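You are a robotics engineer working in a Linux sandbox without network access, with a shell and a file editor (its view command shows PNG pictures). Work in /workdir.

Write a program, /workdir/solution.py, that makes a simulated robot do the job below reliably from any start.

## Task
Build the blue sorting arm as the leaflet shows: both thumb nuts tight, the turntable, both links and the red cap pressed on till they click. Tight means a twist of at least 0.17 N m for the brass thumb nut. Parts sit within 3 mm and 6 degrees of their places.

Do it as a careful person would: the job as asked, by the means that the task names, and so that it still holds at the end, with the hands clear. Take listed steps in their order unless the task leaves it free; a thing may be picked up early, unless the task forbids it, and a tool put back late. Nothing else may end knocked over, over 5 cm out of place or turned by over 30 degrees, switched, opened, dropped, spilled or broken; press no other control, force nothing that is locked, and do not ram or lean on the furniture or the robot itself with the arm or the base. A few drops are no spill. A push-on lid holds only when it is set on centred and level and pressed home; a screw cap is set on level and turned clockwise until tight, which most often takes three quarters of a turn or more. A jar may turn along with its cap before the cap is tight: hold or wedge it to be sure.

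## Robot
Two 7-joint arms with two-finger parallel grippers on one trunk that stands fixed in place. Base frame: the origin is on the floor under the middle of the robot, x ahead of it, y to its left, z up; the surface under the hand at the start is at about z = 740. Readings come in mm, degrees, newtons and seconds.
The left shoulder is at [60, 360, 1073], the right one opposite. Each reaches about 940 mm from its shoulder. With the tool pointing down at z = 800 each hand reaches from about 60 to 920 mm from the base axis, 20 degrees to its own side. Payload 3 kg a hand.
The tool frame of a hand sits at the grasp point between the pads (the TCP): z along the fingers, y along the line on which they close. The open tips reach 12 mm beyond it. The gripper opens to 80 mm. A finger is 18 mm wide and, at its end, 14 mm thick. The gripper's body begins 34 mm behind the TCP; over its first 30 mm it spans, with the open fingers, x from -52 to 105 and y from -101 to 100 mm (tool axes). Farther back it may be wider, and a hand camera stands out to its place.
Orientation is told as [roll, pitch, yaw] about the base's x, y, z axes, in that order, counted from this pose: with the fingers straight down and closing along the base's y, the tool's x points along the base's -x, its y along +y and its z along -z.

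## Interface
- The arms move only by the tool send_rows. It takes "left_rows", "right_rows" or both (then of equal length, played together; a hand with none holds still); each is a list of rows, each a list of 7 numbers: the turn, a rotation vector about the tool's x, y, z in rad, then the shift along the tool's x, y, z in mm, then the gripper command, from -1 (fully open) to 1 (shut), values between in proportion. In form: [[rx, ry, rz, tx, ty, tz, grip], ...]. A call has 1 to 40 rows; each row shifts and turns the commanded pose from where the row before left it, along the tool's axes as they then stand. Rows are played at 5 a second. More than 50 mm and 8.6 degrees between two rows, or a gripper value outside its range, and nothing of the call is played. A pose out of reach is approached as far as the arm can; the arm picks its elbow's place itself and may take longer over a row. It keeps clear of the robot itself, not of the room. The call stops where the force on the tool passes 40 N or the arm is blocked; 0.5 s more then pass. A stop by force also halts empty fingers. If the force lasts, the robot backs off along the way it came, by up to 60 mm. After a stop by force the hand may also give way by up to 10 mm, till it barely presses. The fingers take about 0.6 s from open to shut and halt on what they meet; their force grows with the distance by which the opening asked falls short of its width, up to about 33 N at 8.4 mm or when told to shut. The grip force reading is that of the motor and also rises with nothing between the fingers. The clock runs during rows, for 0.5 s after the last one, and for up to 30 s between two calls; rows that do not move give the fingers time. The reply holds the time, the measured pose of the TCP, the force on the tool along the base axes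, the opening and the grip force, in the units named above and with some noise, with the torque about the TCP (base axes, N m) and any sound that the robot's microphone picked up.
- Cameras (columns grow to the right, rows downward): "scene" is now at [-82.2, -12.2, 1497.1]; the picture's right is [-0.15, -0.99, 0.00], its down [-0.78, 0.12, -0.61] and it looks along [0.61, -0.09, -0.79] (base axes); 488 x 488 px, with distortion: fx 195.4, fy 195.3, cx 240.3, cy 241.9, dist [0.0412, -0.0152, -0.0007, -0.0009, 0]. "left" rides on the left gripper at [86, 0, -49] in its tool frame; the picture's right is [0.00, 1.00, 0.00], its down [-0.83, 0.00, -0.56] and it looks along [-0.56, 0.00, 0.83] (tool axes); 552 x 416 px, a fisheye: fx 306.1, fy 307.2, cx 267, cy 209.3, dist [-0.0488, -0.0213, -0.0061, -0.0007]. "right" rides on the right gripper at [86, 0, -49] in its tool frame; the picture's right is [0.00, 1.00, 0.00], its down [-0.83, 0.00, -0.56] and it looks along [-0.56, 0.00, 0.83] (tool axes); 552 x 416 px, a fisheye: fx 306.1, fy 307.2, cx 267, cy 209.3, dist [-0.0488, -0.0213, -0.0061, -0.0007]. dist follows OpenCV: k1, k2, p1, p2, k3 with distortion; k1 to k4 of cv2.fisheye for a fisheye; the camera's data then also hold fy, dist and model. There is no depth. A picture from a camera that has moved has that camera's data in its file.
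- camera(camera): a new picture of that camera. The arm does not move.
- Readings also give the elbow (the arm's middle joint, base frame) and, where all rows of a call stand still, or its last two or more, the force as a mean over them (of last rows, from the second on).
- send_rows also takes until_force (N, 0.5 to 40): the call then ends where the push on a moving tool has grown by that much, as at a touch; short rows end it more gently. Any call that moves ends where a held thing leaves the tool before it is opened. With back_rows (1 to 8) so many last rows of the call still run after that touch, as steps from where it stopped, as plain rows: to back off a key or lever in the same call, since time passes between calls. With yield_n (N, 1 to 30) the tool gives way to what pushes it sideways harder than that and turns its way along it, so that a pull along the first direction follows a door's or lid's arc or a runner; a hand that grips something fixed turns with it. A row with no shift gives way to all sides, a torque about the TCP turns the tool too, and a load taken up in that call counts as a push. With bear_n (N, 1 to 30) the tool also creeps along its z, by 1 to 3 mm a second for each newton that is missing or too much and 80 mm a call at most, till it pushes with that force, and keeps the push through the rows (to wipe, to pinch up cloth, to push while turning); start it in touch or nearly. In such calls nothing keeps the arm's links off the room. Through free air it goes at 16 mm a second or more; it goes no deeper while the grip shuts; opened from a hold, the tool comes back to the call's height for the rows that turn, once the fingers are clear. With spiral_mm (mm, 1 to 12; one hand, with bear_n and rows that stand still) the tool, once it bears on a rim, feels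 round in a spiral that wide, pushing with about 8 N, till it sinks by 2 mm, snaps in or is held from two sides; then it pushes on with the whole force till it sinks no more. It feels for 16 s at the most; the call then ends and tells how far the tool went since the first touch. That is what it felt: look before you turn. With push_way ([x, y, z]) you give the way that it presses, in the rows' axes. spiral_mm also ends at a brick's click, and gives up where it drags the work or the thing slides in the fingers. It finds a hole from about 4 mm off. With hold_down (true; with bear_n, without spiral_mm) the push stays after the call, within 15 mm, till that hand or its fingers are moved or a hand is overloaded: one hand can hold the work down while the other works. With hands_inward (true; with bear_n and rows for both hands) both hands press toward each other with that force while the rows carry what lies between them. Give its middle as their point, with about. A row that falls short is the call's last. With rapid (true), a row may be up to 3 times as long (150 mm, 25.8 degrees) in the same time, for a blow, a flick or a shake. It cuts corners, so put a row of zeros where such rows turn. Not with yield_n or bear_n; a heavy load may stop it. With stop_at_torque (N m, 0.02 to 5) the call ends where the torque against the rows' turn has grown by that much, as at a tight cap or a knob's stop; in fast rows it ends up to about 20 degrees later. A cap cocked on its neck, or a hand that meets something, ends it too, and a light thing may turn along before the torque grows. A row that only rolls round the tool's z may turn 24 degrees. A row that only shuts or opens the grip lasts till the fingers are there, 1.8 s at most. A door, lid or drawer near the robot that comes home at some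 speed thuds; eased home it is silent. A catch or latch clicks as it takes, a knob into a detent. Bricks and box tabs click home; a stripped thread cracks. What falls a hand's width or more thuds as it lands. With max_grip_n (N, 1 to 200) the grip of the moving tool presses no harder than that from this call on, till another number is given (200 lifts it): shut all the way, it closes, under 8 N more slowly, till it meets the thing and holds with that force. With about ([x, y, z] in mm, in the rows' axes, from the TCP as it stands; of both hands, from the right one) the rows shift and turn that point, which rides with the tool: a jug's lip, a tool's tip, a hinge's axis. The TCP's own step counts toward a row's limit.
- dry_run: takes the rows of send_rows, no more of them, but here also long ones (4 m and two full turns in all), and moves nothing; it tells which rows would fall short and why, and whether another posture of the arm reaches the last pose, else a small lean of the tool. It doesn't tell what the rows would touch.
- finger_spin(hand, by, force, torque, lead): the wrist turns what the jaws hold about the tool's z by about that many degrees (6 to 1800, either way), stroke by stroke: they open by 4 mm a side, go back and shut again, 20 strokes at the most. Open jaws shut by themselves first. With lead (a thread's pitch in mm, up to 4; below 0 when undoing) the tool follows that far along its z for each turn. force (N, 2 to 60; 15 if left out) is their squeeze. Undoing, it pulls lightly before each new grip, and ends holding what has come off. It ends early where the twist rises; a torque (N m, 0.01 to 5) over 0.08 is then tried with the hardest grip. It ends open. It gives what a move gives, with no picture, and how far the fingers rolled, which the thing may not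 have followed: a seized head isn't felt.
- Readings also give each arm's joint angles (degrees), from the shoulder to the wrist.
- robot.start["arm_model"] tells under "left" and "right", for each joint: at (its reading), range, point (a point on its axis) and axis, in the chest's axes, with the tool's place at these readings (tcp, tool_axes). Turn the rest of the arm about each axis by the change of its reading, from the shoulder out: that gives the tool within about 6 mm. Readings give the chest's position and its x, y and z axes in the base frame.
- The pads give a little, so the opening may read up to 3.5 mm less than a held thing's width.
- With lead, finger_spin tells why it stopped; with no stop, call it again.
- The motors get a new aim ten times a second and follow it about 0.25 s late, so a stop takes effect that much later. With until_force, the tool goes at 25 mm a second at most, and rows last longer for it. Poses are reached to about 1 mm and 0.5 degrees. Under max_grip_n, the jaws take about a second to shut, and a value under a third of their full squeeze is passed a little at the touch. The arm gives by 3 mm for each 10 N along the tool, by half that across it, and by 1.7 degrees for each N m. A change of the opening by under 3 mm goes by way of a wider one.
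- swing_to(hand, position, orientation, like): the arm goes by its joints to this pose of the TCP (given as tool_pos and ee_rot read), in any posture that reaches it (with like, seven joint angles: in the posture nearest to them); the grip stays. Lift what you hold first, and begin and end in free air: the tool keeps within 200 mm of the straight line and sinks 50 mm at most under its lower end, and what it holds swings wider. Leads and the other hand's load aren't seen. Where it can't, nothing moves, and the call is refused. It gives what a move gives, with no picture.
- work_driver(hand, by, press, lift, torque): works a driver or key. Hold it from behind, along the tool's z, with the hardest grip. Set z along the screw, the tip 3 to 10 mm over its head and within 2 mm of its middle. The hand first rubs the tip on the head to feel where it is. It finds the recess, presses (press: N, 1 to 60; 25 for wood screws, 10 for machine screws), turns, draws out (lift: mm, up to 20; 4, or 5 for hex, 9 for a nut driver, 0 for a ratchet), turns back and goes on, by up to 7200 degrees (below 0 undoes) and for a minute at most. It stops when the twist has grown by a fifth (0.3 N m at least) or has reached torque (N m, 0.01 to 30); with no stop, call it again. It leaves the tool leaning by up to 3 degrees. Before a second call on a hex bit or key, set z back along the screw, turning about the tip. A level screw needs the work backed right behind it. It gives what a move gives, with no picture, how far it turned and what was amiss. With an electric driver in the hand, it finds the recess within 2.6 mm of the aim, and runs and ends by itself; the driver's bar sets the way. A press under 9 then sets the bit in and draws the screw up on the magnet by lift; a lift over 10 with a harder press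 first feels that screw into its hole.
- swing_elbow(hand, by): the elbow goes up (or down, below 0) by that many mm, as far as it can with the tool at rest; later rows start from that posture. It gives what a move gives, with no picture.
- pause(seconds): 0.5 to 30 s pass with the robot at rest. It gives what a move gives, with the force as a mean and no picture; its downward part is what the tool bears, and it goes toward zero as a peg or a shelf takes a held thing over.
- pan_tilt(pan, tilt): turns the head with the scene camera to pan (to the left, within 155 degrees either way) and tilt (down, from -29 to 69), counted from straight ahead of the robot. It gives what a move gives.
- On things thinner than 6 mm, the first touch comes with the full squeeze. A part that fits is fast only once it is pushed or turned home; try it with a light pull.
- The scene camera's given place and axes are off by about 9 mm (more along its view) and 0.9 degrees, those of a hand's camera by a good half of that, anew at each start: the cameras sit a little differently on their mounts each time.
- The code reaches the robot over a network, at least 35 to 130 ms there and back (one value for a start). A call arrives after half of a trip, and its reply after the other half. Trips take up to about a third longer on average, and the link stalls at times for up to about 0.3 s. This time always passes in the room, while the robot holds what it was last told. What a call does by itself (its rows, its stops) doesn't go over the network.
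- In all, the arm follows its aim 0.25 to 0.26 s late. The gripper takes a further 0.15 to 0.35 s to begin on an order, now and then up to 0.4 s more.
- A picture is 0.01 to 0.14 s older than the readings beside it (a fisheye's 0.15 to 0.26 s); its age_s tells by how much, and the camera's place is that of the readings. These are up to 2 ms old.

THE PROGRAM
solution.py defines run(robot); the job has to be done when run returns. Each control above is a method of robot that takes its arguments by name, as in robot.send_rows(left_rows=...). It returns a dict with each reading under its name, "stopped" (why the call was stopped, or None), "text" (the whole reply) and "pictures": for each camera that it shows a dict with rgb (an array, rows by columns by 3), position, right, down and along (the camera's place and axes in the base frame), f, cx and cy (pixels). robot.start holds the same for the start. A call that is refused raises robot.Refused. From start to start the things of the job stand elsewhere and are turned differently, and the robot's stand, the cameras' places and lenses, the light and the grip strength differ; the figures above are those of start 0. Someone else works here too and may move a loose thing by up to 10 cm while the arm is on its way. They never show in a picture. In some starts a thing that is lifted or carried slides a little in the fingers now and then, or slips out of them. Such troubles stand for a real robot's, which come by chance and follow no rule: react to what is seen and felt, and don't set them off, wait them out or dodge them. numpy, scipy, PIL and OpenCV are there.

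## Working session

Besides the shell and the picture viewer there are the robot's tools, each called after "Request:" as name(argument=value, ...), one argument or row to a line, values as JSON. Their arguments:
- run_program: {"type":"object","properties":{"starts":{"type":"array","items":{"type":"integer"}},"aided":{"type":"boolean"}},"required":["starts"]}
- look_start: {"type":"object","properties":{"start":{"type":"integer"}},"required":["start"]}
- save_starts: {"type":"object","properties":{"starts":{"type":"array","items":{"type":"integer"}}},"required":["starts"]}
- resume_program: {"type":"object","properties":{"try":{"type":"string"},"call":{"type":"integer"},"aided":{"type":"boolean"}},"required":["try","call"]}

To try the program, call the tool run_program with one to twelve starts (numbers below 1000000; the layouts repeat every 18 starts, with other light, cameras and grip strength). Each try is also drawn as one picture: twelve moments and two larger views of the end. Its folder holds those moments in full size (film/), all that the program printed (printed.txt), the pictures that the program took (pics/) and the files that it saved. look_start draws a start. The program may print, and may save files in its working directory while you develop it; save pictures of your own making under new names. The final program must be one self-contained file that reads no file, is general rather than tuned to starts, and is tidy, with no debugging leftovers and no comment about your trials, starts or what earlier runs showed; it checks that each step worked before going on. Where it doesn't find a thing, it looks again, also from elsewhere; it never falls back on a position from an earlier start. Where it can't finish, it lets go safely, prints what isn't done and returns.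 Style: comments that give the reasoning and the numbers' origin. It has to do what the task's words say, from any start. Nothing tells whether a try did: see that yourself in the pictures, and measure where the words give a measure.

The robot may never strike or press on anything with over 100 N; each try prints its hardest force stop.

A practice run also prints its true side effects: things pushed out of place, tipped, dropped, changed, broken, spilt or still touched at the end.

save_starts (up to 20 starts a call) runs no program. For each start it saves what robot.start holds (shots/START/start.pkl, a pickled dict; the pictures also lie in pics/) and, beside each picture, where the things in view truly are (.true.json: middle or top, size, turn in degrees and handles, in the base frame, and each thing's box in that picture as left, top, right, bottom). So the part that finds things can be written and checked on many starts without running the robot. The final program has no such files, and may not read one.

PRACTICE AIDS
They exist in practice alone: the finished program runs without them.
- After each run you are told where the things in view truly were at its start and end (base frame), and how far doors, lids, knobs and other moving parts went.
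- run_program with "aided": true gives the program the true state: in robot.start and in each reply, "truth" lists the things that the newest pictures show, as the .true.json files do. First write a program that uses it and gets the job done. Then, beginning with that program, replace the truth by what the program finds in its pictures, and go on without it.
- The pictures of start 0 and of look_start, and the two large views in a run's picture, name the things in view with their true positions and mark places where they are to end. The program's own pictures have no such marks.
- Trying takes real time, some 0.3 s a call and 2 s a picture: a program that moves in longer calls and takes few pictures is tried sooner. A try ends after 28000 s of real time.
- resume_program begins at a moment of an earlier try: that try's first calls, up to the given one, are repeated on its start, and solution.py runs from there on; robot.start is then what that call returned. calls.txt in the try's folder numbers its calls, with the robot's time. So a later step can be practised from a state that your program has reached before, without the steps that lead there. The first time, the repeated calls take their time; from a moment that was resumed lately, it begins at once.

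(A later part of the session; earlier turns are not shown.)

```bash
cd /workdir && ls -la . src dev && wc src/*
```

```text
.:
total 172
drwxr-xr-x 11 agent agent   4096 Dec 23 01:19 .
drwxr-xr-x 22 root  root    4096 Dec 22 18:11 ..
drwxr-xr-x  2 agent agent   4096 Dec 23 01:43 __pycache__
-rwxr-xr-x  1 agent agent    390 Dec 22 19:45 build.sh
drwxr-xr-x  2 agent agent   4096 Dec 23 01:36 dev
drwxr-xr-x  2 agent agent   4096 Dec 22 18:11 pics
drwxr-xr-x 60 agent agent   4096 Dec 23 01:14 runs
drwxr-xr-x 20 agent agent   4096 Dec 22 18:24 shots
-rw-r--r--  1 agent agent 113091 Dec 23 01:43 solution.py
drwxr-xr-x  2 agent agent   4096 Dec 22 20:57 src
drwxr-xr-x  2 agent agent   4096 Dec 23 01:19 src_v1
drwxr-xr-x  3 agent agent   4096 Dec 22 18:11 start0
-rw-r--r--  1 agent agent    851 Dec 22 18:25 tab.py
drwxr-xr-x  2 agent agent   4096 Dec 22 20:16 v

dev:
total 352
drwxr-xr-x  2 agent agent   4096 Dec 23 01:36 .
drwxr-xr-x 11 agent agent   4096 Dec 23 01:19 ..
-rw-r--r--  1 agent agent    529 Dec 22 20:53 b1.py
-rw-r--r--  1 agent agent    346 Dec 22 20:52 b2.py
-rw-r--r--  1 agent agent   1863 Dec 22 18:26 base.py
-rw-r--r--  1 agent agent    841 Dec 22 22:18 brief.py
-rw-r--r--  1 agent agent    612 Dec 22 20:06 c1.py
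-rw-r--r--  1 agent agent    356 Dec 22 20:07 c2.py
-rw-r--r--  1 agent agent    665 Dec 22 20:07 c3.py
-rw-r--r--  1 agent agent    891 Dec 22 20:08 c4.py
-rw-r--r--  1 agent agent   2634 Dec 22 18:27 cam.py
-rw-r--r--  1 agent agent   2576 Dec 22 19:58 collect.py
-rw-r--r--  1 agent agent   3112 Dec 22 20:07 data.py
-rw-r--r--  1 agent agent   2204 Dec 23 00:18 e1.py
-rw-r--r--  1 agent agent   1822 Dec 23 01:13 e2.py
-rw-r--r--  1 agent agent    417 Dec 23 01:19 ed.py
-rw-r--r--  1 agent agent   1987 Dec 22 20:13 f1.py
-rw-r--r--  1 agent agent    750 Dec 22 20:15 f2.py
-rw-r--r--  1 agent agent   1750 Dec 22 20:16 f3.py
-rw-r--r--  1 agent agent    539 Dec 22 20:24 f4.py
-rw-r--r--  1 agent agent    750 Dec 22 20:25 f5.py
-rw-r--r--  1 agent agent    635 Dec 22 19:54 fake.py
-rw-r--r--  1 agent agent   6829 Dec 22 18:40 geo.py
-rw-r--r--  1 agent agent   1201 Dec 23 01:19 i1.py
-rw-r--r--  1 agent agent    731 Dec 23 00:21 j1.py
-rw-r--r--  1 agent agent   1229 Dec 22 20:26 l1.py
-rw-r--r--  1 agent agent    320 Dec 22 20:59 l2.py
-rw-r--r--  1 agent agent   5763 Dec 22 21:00 log.py
-rw-r--r--  1 agent agent    911 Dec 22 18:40 m1.pkl
-rw-r--r--  1 agent agent   1048 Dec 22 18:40 m1.py
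-rw-r--r--  1 agent agent   2487 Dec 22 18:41 m2.pkl
-rw-r--r--  1 agent agent   3244 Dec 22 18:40 m2.py
-rw-r--r--  1 agent agent   4191 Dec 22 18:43 m3.py
-rw-r--r--  1 agent agent   4184 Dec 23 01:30 mock.py
-rw-r--r--  1 agent agent   1692 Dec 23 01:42 mock2.py
-rw-r--r--  1 agent agent   6383 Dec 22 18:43 off.py
-rw-r--r--  1 agent agent   2662 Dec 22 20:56 p1.py
-rw-r--r--  1 agent agent    556 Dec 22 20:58 p2.py
-rw-r--r--  1 agent agent   2273 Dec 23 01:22 p3.py
-rw-r--r--  1 agent agent    469 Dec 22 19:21 put.py
-rw-r--r--  1 agent agent   2337 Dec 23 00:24 resume.py
-rw-r--r--  1 agent agent   1792 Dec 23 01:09 s1.py
-rw-r--r--  1 agent agent   1645 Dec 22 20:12 scan.py
-rw-r--r--  1 agent agent    638 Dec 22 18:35 sheet.py
-rw-r--r--  1 agent agent 113091 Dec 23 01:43 sol.py
-rw-r--r--  1 agent agent    742 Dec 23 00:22 t1.py
-rw-r--r--  1 agent agent   1521 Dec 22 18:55 t2.py
-rw-r--r--  1 agent agent   1739 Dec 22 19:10 t3.py
-rw-r--r--  1 agent agent   1294 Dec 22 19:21 t4.py
-rw-r--r--  1 agent agent    826 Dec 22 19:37 t5.py
-rw-r--r--  1 agent agent   1085 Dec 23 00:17 w1.py
-rw-r--r--  1 agent agent    937 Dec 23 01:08 w2.py
-rw-r--r--  1 agent agent   1458 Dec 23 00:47 x1.py
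-rw-r--r--  1 agent agent    999 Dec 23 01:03 x2.py
-rw-r--r--  1 agent agent   3171 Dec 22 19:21 xbase.py
-rw-r--r--  1 agent agent    601 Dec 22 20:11 z1.py

src:
total 144
drwxr-xr-x  2 agent agent  4096 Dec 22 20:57 .
drwxr-xr-x 11 agent agent  4096 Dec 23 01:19 ..
-rw-r--r--  1 agent agent 12026 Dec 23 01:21 10_geometry.py
-rw-r--r--  1 agent agent 14392 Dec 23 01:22 20_kit.py
-rw-r--r--  1 agent agent 12498 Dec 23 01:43 30_arm.py
-rw-r--r--  1 agent agent  9875 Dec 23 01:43 40_room.py
-rw-r--r--  1 agent agent 12438 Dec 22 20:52 50_camera.py
-rw-r--r--  1 agent agent  9708 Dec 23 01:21 55_find.py
-rw-r--r--  1 agent agent 16961 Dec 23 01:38 60_eyes.py
-rw-r--r--  1 agent agent  6758 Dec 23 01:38 70_grips.py
-rw-r--r--  1 agent agent  5994 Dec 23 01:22 75_plan.py
-rw-r--r--  1 agent agent 12423 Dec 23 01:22 80_job.py
   277   1542  12026 src/10_geometry.py
   266   2048  14392 src/20_kit.py
   247   1489  12498 src/30_arm.py
   174   1203   9875 src/40_room.py
   232   1594  12438 src/50_camera.py
   164   1230   9708 src/55_find.py
   311   2020  16961 src/60_eyes.py
   120    817   6758 src/70_grips.py
   105    688   5994 src/75_plan.py
   270   1498  12423 src/80_job.py
  2166  14129 113073 total
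```

```bash
cd /workdir && cat src/10_geometry.py src/20_kit.py
```

```text
"""Build the blue sorting arm as its leaflet shows.

The hand cameras are first calibrated on the kit's base.  Then each part, in the leaflet's order,
is found and measured by fitting its model to the pictures, carried with a grip that is clear at
both ends, felt into its place, and looked at again.  A part that lies the wrong way up is first
set down the right way; one that slid, fell or did not go home is found and fitted anew.

Lengths are in mm, angles in degrees, forces in N.  A pose is a 4 x 4 matrix in the base frame.
"""
import collections
import functools
import itertools
import math

import cv2
import numpy as np
from scipy.spatial import ConvexHull, cKDTree
from scipy.spatial.transform import Rotation


class Trouble(Exception):
    """An attempt has failed; after a fresh look another may succeed."""


# --------------------------------------------------------------------------------------------
# Poses
# --------------------------------------------------------------------------------------------

X, Y, Z = np.eye(3)
SAME = np.eye(4)


def norm(v):
    return np.linalg.norm(v, axis=-1)


def unit(v):
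    v = np.asarray(v, float)
    return v / (norm(v)[..., None] + 1e-12)


def angle(a, b):
    return np.degrees(np.arccos(np.clip((unit(a) * unit(b)).sum(-1), -1, 1)))


def bearing(v):
    return np.degrees(np.arctan2(v[..., 1], v[..., 0]))


def frame(axes=None, place=(0, 0, 0)):
    pose = np.eye(4)
    if axes is not None:
        pose[:3, :3] = axes
    pose[:3, 3] = place
    return pose


def shift(*place):
    return frame(None, place if len(place) == 3 else place[0])


def spin(axis, degrees, about=(0, 0, 0)):
    axes = Rotation.from_rotvec(unit(axis) * math.radians(degrees)).as_matrix()
    return frame(axes, about - axes @ about)


def align(a, b, about=(0, 0, 0)):
    """The smallest turn that takes direction a to b."""
    axis = np.cross(unit(a), unit(b))
    if norm(axis) < 1e-6:
        axis = np.cross(a, X if abs(unit(a)[0]) < 0.9 else Y)
    return spin(axis, angle(a, b), about)


def inv(pose):
    return frame(pose[:3, :3].T, -pose[:3, :3].T @ pose[:3, 3])


def apply(pose, points):
    return np.asarray(points) @ pose[:3, :3].T + pose[:3, 3]


def moved(poses, points):
    """Points under many poses at once."""
    return points @ poses[..., :3, :3].swapaxes(-1, -2) + poses[..., None, :3, 3]


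def twist(v):
    """Pose from a shift and a rotation vector (rad); untwist is the reverse."""
    return frame(Rotation.from_rotvec(v[3:]).as_matrix(), v[:3])


def untwist(pose):
    return np.r_[pose[:3, 3], Rotation.from_matrix(pose[:3, :3]).as_rotvec()]


def apart(a, b, point=(0, 0, 0)):
    """Distance (of a point that rides with them) and angle between two poses."""
    cosine = (np.trace(a[:3, :3].T @ b[:3, :3]) - 1) / 2
    return norm(apply(a, point) - apply(b, point)), math.degrees(math.acos(np.clip(cosine, -1, 1)))


def between(a, b, step, turn=8.0):
    """Poses on the straight way from a to b, without a, at most step mm and turn degrees apart."""
    way = untwist(inv(a) @ b)
    count = max(1, math.ceil(max(norm(way[:3]) / step, math.degrees(norm(way[3:])) / turn)))
    return [a @ twist(way * k / count) for k in range(1, count + 1)]


# --------------------------------------------------------------------------------------------
# Shapes: unions of convex prisms with holes
# --------------------------------------------------------------------------------------------

class Solid:
    """A convex body between two outlines.  Paint only adds edges and colour to a face."""

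    def __init__(self, low, high, colour=None, holes=(), smooth=False, paint=False):
        self.low, self.high, self.colour = low, high, colour
        self.holes, self.smooth, self.paint = holes, smooth, paint
        self.corners = np.vstack([low, high])
        end = np.cross(low[1] - low[0], low[2] - low[1])
        normals = unit(np.vstack([np.cross(np.roll(low, -1, 0) - low, high - low), end, end]))
        on = np.vstack([low, low[:1], high[:1]])
        normals *= np.sign(((on - self.corners.mean(0)) * normals).sum(1))[:, None]
        self.planes = np.c_[normals, (normals * on).sum(1)]

    def edges(self, step):
        """Points along the edges, each with the edge's direction."""
        found = [np.zeros((0, 6))]
        if self.smooth:
            for ring in (self.low, self.high):
                middle = ring.mean(0)
                u, v = ring[0] - middle, ring[len(ring) // 4] - middle
                count = max(8, round(2 * math.pi * norm(u) / step))
                a = (np.arange(count)[:, None] + 0.5) * 2 * math.pi / count
                found.append(np.c_[middle + u * np.cos(a) + v * np.sin(a),
                                   unit(v * np.cos(a) - u * np.sin(a))])
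            return np.vstack(found)
        ends = np.vstack([np.roll(self.low, -1, 0), np.roll(self.high, -1, 0), self.high])
        for a, b in zip(np.vstack([self.low, self.high, self.low]), ends):
            count = max(round(norm(b - a) / step), int(norm(b - a) > 2.2))
            along = (np.arange(count)[:, None] + 0.5) / max(count, 1)
            found.append(np.c_[a + (b - a) * along, np.tile(unit(b - a), (count, 1))])
        return np.vstack(found)

    def outline(self):
        """Corners, with points between them on long edges, which a fisheye bends."""
        return np.vstack([self.corners, self.edges(15.0)[:, :3]])

    def skin(self, step):
        """Points on all faces and edges."""
        def spread(a, b):
            count = math.ceil(np.max(norm(b - a)) / step) + 1
            return np.linspace(a, b, count).reshape(-1, 3)

        rims = [spread(ring, np.roll(ring, -1, 0)) for ring in (self.low, self.high)]
        return np.vstack([spread(*rims)] + [spread(rim, rim.mean(0) + 0 * rim) for rim in rims])


def prism(outline, start, end, axis='z', colour=None, **more):
    """An outline drawn out along an axis: (x, y) along z, (x, z) along y."""
    order = {'z': [0, 1, 2], 'y': [0, 2, 1]}[axis]
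    low, high = (np.c_[outline, np.full(len(outline), float(h))][:, order] for h in (start, end))
    return Solid(low, high, colour, **more)


def box(xs, ys, zs, colour=None, **more):
    """Each extent is a pair of limits, or a width about zero."""
    (x0, x1), (y0, y1), zs = (sorted(v) if np.ndim(v) else (-v / 2, v / 2) for v in (xs, ys, zs))
    return prism([(x0, y0), (x1, y0), (x1, y1), (x0, y1)], *zs, 'z', colour, **more)


def rod(diameter, start, end, colour=None, at=(0, 0), axis='z', **more):
    a = np.linspace(0, 2 * math.pi, 24 if diameter > 12 else 12, endpoint=False)
    ring = np.c_[np.cos(a), np.sin(a)] * diameter / 2 + at
    return prism(ring, start, end, axis, colour, smooth=True, **more)


def around(middle, width):
    return middle - width / 2, middle + width / 2


def thin(points, cell):
    """One point of each cell of a grid."""
    return points[np.unique(np.round(points / cell).astype(int), axis=0, return_index=True)[1]]


class Shape:
    """Solids together, with what the cameras and the collision tests need of them.

    step: the spacing of points on its edges.  contrast: the slope, in grey levels a pixel, from
    which an edge counts in full; grain makes slopes of up to 3.
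    """

    def __init__(self, solids, step=2.0, contrast=10):
        self.solids, self.step, self.contrast = solids, step, contrast
        self.bodies = [s for s in solids if not s.paint]
        self.holes = [(i, hole) for i, body in enumerate(self.bodies) for hole in body.holes]
        every = self.bodies + [hole for _, hole in self.holes]
        self.planes = np.vstack([s.planes for s in every])
        self.first = np.cumsum([0] + [len(s.planes) for s in every])[:-1]
        self.sign = np.where(np.arange(len(self.planes)) < sum(len(s.planes) for s in self.bodies), 1, -1)
        self.corners = np.vstack([s.corners for s in self.bodies])
        self.low, self.high = self.corners.min(0), self.corners.max(0)
        self.middle = (self.low + self.high) / 2
        self.radius = norm(self.corners - self.middle).max()

    def inside(self, points):
        within = np.maximum.reduceat(points @ self.planes[:, :3].T - self.planes[:, 3], self.first, 1) < 1e-6
        for j, (i, _) in enumerate(self.holes, len(self.bodies)):
            within[:, i] &= ~within[:, j]
        return within[:, :len(self.bodies)].any(1)

    def hides(self, points, eye, slack=0.2):
        """Which points the shape hides from the eye; slack keeps it from hiding its own skin."""
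        gap = self.planes[:, 3] - slack * self.sign - points @ self.planes[:, :3].T
        rate = (eye - points) @ self.planes[:, :3].T + 1e-9
        cut = gap / rate
        enter = np.maximum(np.maximum.reduceat(np.where(rate < 0, cut, -1e9), self.first, 1), 0)
        leave = np.minimum(np.minimum.reduceat(np.where(rate > 0, cut, 1e9), self.first, 1), 1)
        hit = enter < leave
        for j, (i, _) in enumerate(self.holes, len(self.bodies)):
            hit[:, i] &= (enter[:, j] > enter[:, i]) | (leave[:, j] < leave[:, i])
        return hit[:, :len(self.bodies)].any(1)

    def edges(self):
        """True edges only: a small ring round a seam between flush solids lies just half inside."""
        found = []
        a = np.arange(24)[:, None] * math.pi / 12 + 0.1
        for solid in self.solids + [hole for _, hole in self.holes]:
            edge = solid.edges(self.step)
            u = unit(np.cross(edge[:, 3:], (0.31, 0.53, 0.79)))[:, None]
            ring = edge[:, None, :3] + 0.45 * (u * np.cos(a) + np.cross(edge[:, None, 3:], u) * np.sin(a))
            count = self.inside(ring.reshape(-1, 3)).reshape(-1, 24).sum(1)
            found.append(edge[solid.paint | ((count % 24 > 0) & (abs(count - 12) > 1))])
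        return np.vstack(found)

    def shafts(self):
        """Points along the axes of the round bodies, with direction and radius."""
        found = [np.zeros((0, 7))]
        for body in self.bodies:
            if body.smooth:
                a, b = body.low.mean(0), body.high.mean(0)
                count = max(1, round(norm(b - a) / self.step))
                points = a + (b - a) * (np.arange(count)[:, None] + 0.5) / count
                found.append(np.c_[points, np.tile([*unit(b - a), norm(body.low[0] - a)], (count, 1))])
        return np.vstack(found)

    def lines(self, eye):
        """The edges, and the outlines of the round bodies as seen from the eye."""
        middle, axis, radius = self.shafts[:, :3], self.shafts[:, 3:6], self.shafts[:, 6:]
        out = eye - middle
        out -= axis * (out * axis).sum(1, keepdims=True)
        near = np.minimum(radius / (norm(out)[:, None] + 1e-9), 1)
        side = np.cross(axis, unit(out)) * np.sqrt(1 - near ** 2)
        return np.vstack([self.edges] + [np.c_[middle + radius * (unit(out) * near + k * side), axis]
                                         for k in (1, -1)])

    def aspects(self):
        """Directions all round the shape; for each, 64 of the lines seen from there, and their full count."""
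        k = np.arange(200) + 0.5
        ways = np.c_[np.sqrt(1 - (k / 100 - 1) ** 2)[:, None] * np.c_[np.cos(2.4 * k), np.sin(2.4 * k)], k / 100 - 1]
        seen = [lines[~self.hides(lines[:, :3], eye)]
                for eye in self.middle + ways * (200 + self.radius) for lines in [self.lines(eye)]]
        return (ways, np.array([s[np.linspace(0, len(s) - 1, 64).astype(int)] for s in seen]),
                np.array([len(s) for s in seen]))

    def cloud(self):
        """Points on the surface, dense along the edges, for collision tests.  Slabs add edges only."""
        faces = [thin(s.skin(3.0), 5.0) for s in self.bodies if np.sort(np.ptp(s.corners, axis=0))[1] < 100]
        edges = [s.edges(2.5)[:, :3] for s in self.bodies]
        return thin(np.vstack([self.corners] + edges + faces), 1.6)
# --------------------------------------------------------------------------------------------
# The kit.  Sizes were measured in close pictures of the parts.  Each part is drawn as it stands
# in the finished arm, with its origin underneath: x runs from the rest post to the large servo,
# y along the two studs.
# --------------------------------------------------------------------------------------------

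TABLE = 740.0   # from the task
MAT = 9.0       # thickness of the board on which the kit is laid out
BOTH = (1, -1)

BASE = Shape([box((-130, 60), 150, (0, 8), 'white'),
              box(around(10, 48.7), 28.6, (8, 21), 'white', holes=[box(around(10, 41), 21.4, (8, 21))]),
              *[rod(13.8, 8, 44, 'white', (0, 56 * k)) for k in BOTH],
              *[rod(6, 44, 60, 'steel', (0, 56 * k)) for k in BOTH],
              rod(11.8, 8, 55, 'white', (-110, 0)),
              rod(27, 55, 65.5, 'white', (-110, 0), holes=[rod(21, 59, 65.5, None, (-110, 0))])], 3.0)


def slotted_rack(x, y, size, slot):
    return box(around(x, size[0]), around(y, size[1]), (0, size[2]), 'wood',
               holes=[box(around(x, slot[0]), around(y, slot[1]), (0, size[2]))])


# The board and its racks, about the place where the base stands on it.
BOARD = Shape([box((-200, 130), 680, (-MAT, 0), 'board')], 10.0)
RACKS = Shape([*[slotted_rack(60, y, (59.5, 16.3, 11.6), (50.7, 7.7)) for y in (300, 245)],
               *[slotted_rack(75, y, (29.2, 17.2, 19.7), (20.8, 8.6)) for y in (185, 135)],
               *[box(around(-155, 50), around(235 + 35 * k, 7.7), (0, 8), 'wood') for k in BOTH],
               box(around(-20, 21.5), around(-235, 36), (0, 8), 'wood'),
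               *[box(around(90, 21.5), around(-235 + 38 * k, 8), (0, 65), 'wood',
                     holes=[box(around(90, 8), around(-235 + 38 * k, 8), (58, 65))]) for k in BOTH]], 3.0)

# What stands round the board, with some margin: a wall on the right, a cloth and a binder on the left.
SURROUNDS = [box((-1500, 600), (-900, -635), (-800, 1500)), box((-35, 225), (525, 785), (-MAT, 50)),
             box((275, 600), (710, 850), (-MAT, 330))]

# The leaflet, about the middle of its foot; it leans back by 30 degrees.
LEAFLET = Shape([box((0, 3), 424, (0, 340), 'white')], 10.0)
LEAFLET_LEAN = spin(Y, 30)


class Kind:
    """A kind of part.

    spins: into how many equal steps its symmetry about z divides a turn (12 stands for round).
    flips: whether it is the same upside down.
    holds: where the pads can take it: (point, closing axis, width, cost).
    """

    def __init__(self, name, colour, solids, holds, spins=1, flips=False, **looks):
        self.name, self.colour, self.holds = name, colour, holds
        self.shape, self.round = Shape(solids, **looks), spins == 12
        overs = [SAME, spin(Y, 180, self.shape.middle)] if flips else [SAME]
        self.alike = np.array([over @ spin(Z, 360 * k / spins) for over in overs for k in range(spins)])

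    def centre(self):
        """Centre of gravity; steel weighs about six times as much as the plastics."""
        mass = [ConvexHull(s.corners).volume * (6 if s.colour == 'steel' else 1) for s in self.shape.bodies]
        return np.average([s.corners.mean(0) for s in self.shape.bodies], axis=0, weights=mass)

    def rests(self):
        """The poses in which the part lies still on the plane z = 0, the upright one first."""
        found = []
        planes = ConvexHull(self.shape.corners).equations
        for down in planes[np.argsort(planes[:, 2]), :3]:
            if self.round:
                down = np.array([math.hypot(*down[:2]), 0, down[2]])
            if any(angle(self.alike[:, :3, :3] @ down, -pose[2, :3]).min() < 12 for pose in found):
                continue
            pose = self.grounded(align(down, -Z))
            if self.footing(pose) > 0.1 * apply(pose, self.centre)[2]:
                found.append(pose)
        return found

    def lies(self):
        """The poses in which it may be found, and their lean: at rest, or propped on an edge, at any yaw."""
        most = min(54, 900 / self.shape.radius)   # the board's edge props a small part more steeply
        leans = [(0, 0), *itertools.product(np.linspace(0, most, round(most / 18) + 1)[1:], range(0, 360, 60))]
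        poses = [self.grounded(spin(spin(Z, toward)[:3, 0], lean) @ rest)
                 for rest in self.rests for lean, toward in leans]
        yaws = np.array([spin(Z, yaw) for yaw in range(0, 360, 10)])
        return ((yaws[:, None] @ np.array(poses)).reshape(-1, 4, 4),
                np.tile([lean for lean, _ in leans], len(yaws) * len(self.rests)))

    def marrow(self):
        """Points inside the solids that have the part's main colour."""
        points = np.random.default_rng(0).uniform(self.shape.low, self.shape.high, (4000, 3))
        return points[Shape([s for s in self.shape.bodies if s.colour == self.colour]).inside(points)][:24]

    def grounded(self, pose):
        """The pose moved so that the centre of gravity is over the origin and the part touches z = 0."""
        centre = apply(pose, self.centre)
        return shift(-centre[0], -centre[1], -apply(pose, self.shape.corners)[:, 2].min()) @ pose

    def footing(self, pose):
        """How far the centre of gravity lies within the footprint of a grounded pose."""
        corners = apply(pose, self.shape.corners)
        feet = corners[corners[:, 2] < 0.5, :2]
        return -ConvexHull(np.vstack([feet + d for d in 0.01 * np.eye(3, 2)])).equations[:, 2].max()

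    def steepness(self, pose):
        """By how many degrees the part's axis is off upright."""
        return angle(self.alike[:, :3, 2] @ pose[:3, :3].T, Z).min()

    def rolled(self, pose):
        """A round part's pose, turned about its axis so that its y is level, as in its rests."""
        return pose @ spin(Z, bearing(-pose[2, :3])) if self.round else pose

    def levelled(self, pose):
        """The pose tipped about the centre of gravity to the nearest rest."""
        pose = self.rolled(pose)
        downs = np.array([pose[:3, :3] @ same[:3, :3] @ -rest[2, :3] for rest in self.rests for same in self.alike])
        return align(downs[downs[:, 2].argmin()], -Z, apply(pose, self.centre)) @ pose

    def nearest(self, pose, to):
        """Of the poses that put the part just where pose does, the one most like another."""
        options = pose @ self.alike
        best = options[np.argmax((options[:, :3, :3] * to[:3, :3]).sum((1, 2)))]
        if self.round:
            turn = best[:3, :3].T @ to[:3, :3]
            best = best @ spin(Z, math.degrees(math.atan2(turn[1, 0] - turn[0, 1], turn[0, 0] + turn[1, 1])))
        return best


SERVO = Kind('large servo', 'black',
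             [box((-10, 30), 20, (0, 36), 'black'), box((-17, 37), 20, (27, 29.5), 'black'),
              rod(11, 36, 41, 'black'), box(6, 6, (41, 47.5), 'brass'),
              *[box((-8, 28), (10 * k, 10.3 * k), (2, 12), 'red', paint=True) for k in BOTH]],
             [((10, 0, 28), Y, 20, 0), ((10, 0, 18), Y, 20, 0.5), ((10, 0, 14), X, 40, 1),
              ((10, 0, 28.2), X, 54, 1), ((19, 0, 18), Z, 36, 2)])

PLATE = Kind('clamp plate', 'white',
             [box(36, 136, (0, 5), 'white', holes=[rod(14, 0, 5), *[rod(6.7, 0, 5, None, (0, 56 * k)) for k in BOTH]])],
             [((0, 0, 2.5), X, 36, 0), ((0, 20.5, 2.5), X, 36, 0.5), ((0, 40, 2.5), X, 36, 1.5),
              ((8, 25, 2.5), Z, 5, 3)], spins=2, flips=True, step=3.0)

NUT = Kind('thumb nut', 'brass',
           [rod(d, *zs, 'brass', holes=[rod(6.3, *zs)]) for d, zs in ((14.5, (0, 4.6)), (24.5, (4.6, 14.2)))],
           [((0, 0, 9.4), Y, 24.5, 0), ((0, 0, 7), Z, 14.2, 3)], spins=12)

TURNTABLE = Kind('turntable', 'blue',
                 [box(55.7, 84, (0, 6), 'blue', holes=[box(6.5, 6.5, (0, 6))]),
                  *[box(55.7, around(32 * k, 12.5), (6, 20), 'blue', holes=[box(49, around(32 * k, 5.8), (6, 20))])
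                    for k in BOTH]],
                 [((0, 0, 3), X, 56, 0), ((0, 32, 10), X, 56, 3), ((0, 32, 15), Y, 12.8, 3),
                  ((18, 0, 3), Z, 6, 4)], spins=2, step=3.0)

SIDE = Kind('side plate', 'blue',
            [box(48, 5, (0, 17.6), 'blue'), *[box((7 * k, 24 * k), 5, (17.6, 47), 'blue') for k in BOTH],
             *[box((7 * k, 17.8 * k), 5, (47, 57.5), 'blue') for k in BOTH]],
            [((0, 0, 38), X, 48, 0), ((0, 0, 28), X, 48, 0.3), ((15.5, 0, 40), Y, 5, 1.5)], spins=2)

SMALL = Kind('small servo', 'black',
             [box(12.8, (-15.7, 11.2), (0, 28.5), 'black'),
              *[box((6.4 * k, 11.3 * k), (2.9 * j, 5.4 * j), (0, 28.5), 'white') for k in BOTH for j in BOTH],
              rod(11.5, 11.2, 15.3, 'black', (0, 22), 'y'), box(5.7, (15.3, 20.7), around(22, 5.7), 'brass')],
             [((0, -11.5, 20), X, 13, 0), ((0, -11.5, 12), X, 13, 0.5), ((0, 2.5, 22), Y, 36.8, 1.5),
              ((0, 0, 14), X, 23, 2), ((0, -3, 14.3), Z, 28.8, 2)])

BRIDGE = Kind('bridge', 'blue',
              [box(48, 79, (0, 5), 'blue', holes=[box(37, around(32 * k, 6), (0, 5)) for k in BOTH]),
               box(10, 30, (5, 17), 'blue')],
              [((0, 0, 12), X, 10, 0), ((0, 0, 12), Y, 30, 0.5), ((0, 0, 2.5), X, 48, 1.5),
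               ((15, 0, 2.5), Z, 5, 4)], spins=2, step=3.0)

# The link is pressed on at its hole, so a grip costs the more the farther it is from there.
# It looks the same from both sides, but keeps facing the way it was laid out.
LINK = Kind('link', 'blue',
            [box(18, 6, (0, 71), 'blue', holes=[prism([(-3.4, 5.6), (3.4, 5.6), (3.4, 12.4), (-3.4, 12.4)], -3, 3, 'y')]),
             *[prism([(2.7 * k, 71), (9 * k, 71), (9 * k, 84), (5.7 * k, 84)], -3, 3, 'y', 'blue') for k in BOTH]],
            [*[((0, 0, z), Y, 6, z / 20 - 2) for z in (46, 52, 60)],
             *[((0, 0, z), X, 18, z / 12) for z in (12, 24, 36, 48, 60)]])

MAGNET = Kind('electromagnet', 'steel', [rod(20, 0, 20, 'steel'), rod(5, 20, 62.5, 'steel')],
              [((0, 0, 34), Y, 5, 0), ((0, 0, 44), Y, 5, 0.5), ((0, 0, 13), Y, 20, 0)],
              spins=12)

HEAD = Kind('wooden head', 'orange', [box(26, 26, (0, 30), 'orange', holes=[rod(6.2, 0, 30)])],
            [((0, 0, 20), Y, 26, 0), ((0, 0, 14), Y, 26, 0.2), ((4, 0, 15), Z, 30, 3)], spins=4, flips=True)

FOREARM = Kind('forearm', 'blue',
               [box(30, 28, (0, 4.5), 'blue', holes=[rod(6.5, 0, 4.5)]), box((60, 70), 20, (24.5, 32), 'blue'),
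                *[prism([(15, 0), (117, 46), (117, 59), (15, 10)], 10 * k, 14 * k, 'y', 'blue') for k in BOTH],
                rod(4.5, -62, 62, 'steel', (109.7, 52), 'y')],
               [((65, 0, 28.5), Y, 28, 0), ((80, 0, 36), Y, 28, 0.5), ((48, 0, 20.5), Y, 28, 1)], step=3.0)

# The gloss on the cap's dome must not pass for the hole in its underside, hence the high contrast.
CAP = Kind('red cap', 'red', [rod(15.7, 0, 12.7, 'red', holes=[rod(5.5, 0, 10)])],
           [((0, 0, 7), Y, 16, 0), ((0, 0, 6.5), Z, 13.4, 3)], spins=12, contrast=26)


class Thing:
    """A shape at a pose; the pose is None while it is not known."""

    def __init__(self, shape, pose=None):
        self.shape, self.pose = shape, pose

    @property
    def middle(self):
        return apply(self.pose, self.shape.middle)

    @property
    def bottom(self):
        return apply(self.pose, self.shape.corners)[:, 2].min()

    @property
    def marks(self):
        """A few points spread over its edges."""
        return apply(self.pose, thin(self.shape.edges[:, :3], self.shape.radius / 3))


class Part(Thing):
    """One part and how it is fitted.

    place: its pose on the base; rack: its pose on the board as the kit is laid out, if it has one.
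    way, lead: the direction in which it goes home, and for how far it is guided on that way.
    mates: the parts that decide where it goes, since they have some play on the base.
    thread: how much of the way it has to be screwed.
    """

    def __init__(self, kind, place, lead, mates=(), rack=None, way=-Z, clicks=False, side=0, thread=0):
        super().__init__(kind.shape)
        self.kind, self.place, self.lead, self.mates = kind, place, lead, mates
        self.rack, self.way, self.clicks, self.thread = rack, way, clicks, thread
        self.name = ('', 'left ', 'right ')[side] + kind.name
        self.fitted = False     # it sits in its place
        self.fast = False       # it has clicked, and must not be pulled at again
        self.balked = False     # it would not go in
        self.last_seen = None   # where to look first when its pose is not known
        self.missing = False    # it has been sought in vain

    @property
    def leeway(self):
        """By what factor its miss may seem too large: pictures err by a millimetre, and a click tells more."""
        return 2.2 if self.fast else 1.3

    def lose(self, place=None):
        self.last_seen = self.middle if place is None else place
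        self.pose, self.fitted, self.missing = None, False, False


def leaflet_steps():
    """The parts in the leaflet's order.  Heights add up from the sizes above."""
    def facing(k):
        return spin(Z, 0 if k > 0 else 180)

    servo = Part(SERVO, shift(0, 0, 8), 13)
    plate = Part(PLATE, shift(0, 0, 44), 17, rack=shift(-155, 235, 8))
    nuts = [Part(NUT, shift(0, 56 * k, 49), 12, side=k, thread=6) for k in BOTH]
    turntable = Part(TURNTABLE, shift(0, 0, 50), 6, [servo], clicks=True)
    sides = [Part(SIDE, shift(0, 32 * k, 56), 14, [turntable], shift(60, y, 0), side=k)
             for k, y in ((-1, 245), (1, 300))]
    smalls = [Part(SMALL, shift(0, 32 * k, 74) @ facing(k), 40, [side], shift(-20, y, 0) @ facing(k), side=k)
              for k, y, side in zip((-1, 1), (215, 290), sides)]
    bridge = Part(BRIDGE, shift(0, 0, 103), 11, sides)
    links = [Part(LINK, shift(0, 51.3 * k, 86.3), 6, [small], shift(75, y, 0), -k * Y, True, k)
             for k, y, small in zip((-1, 1), (135, 185), smalls)]
    magnet = Part(MAGNET, shift(-110, 0, 59.5), 7)
    head = Part(HEAD, shift(-110, 0, 79), 43, [magnet])
    forearm = Part(FOREARM, shift(-110, 0, 109), 13, [magnet], shift(-20, -235, 8))
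    cap = Part(CAP, shift(-110, 0, 115), 7.5, [magnet], clicks=True)
    return [servo, plate, *nuts, turntable, *sides, *smalls, bridge, *links, magnet, head, forearm, cap]
```

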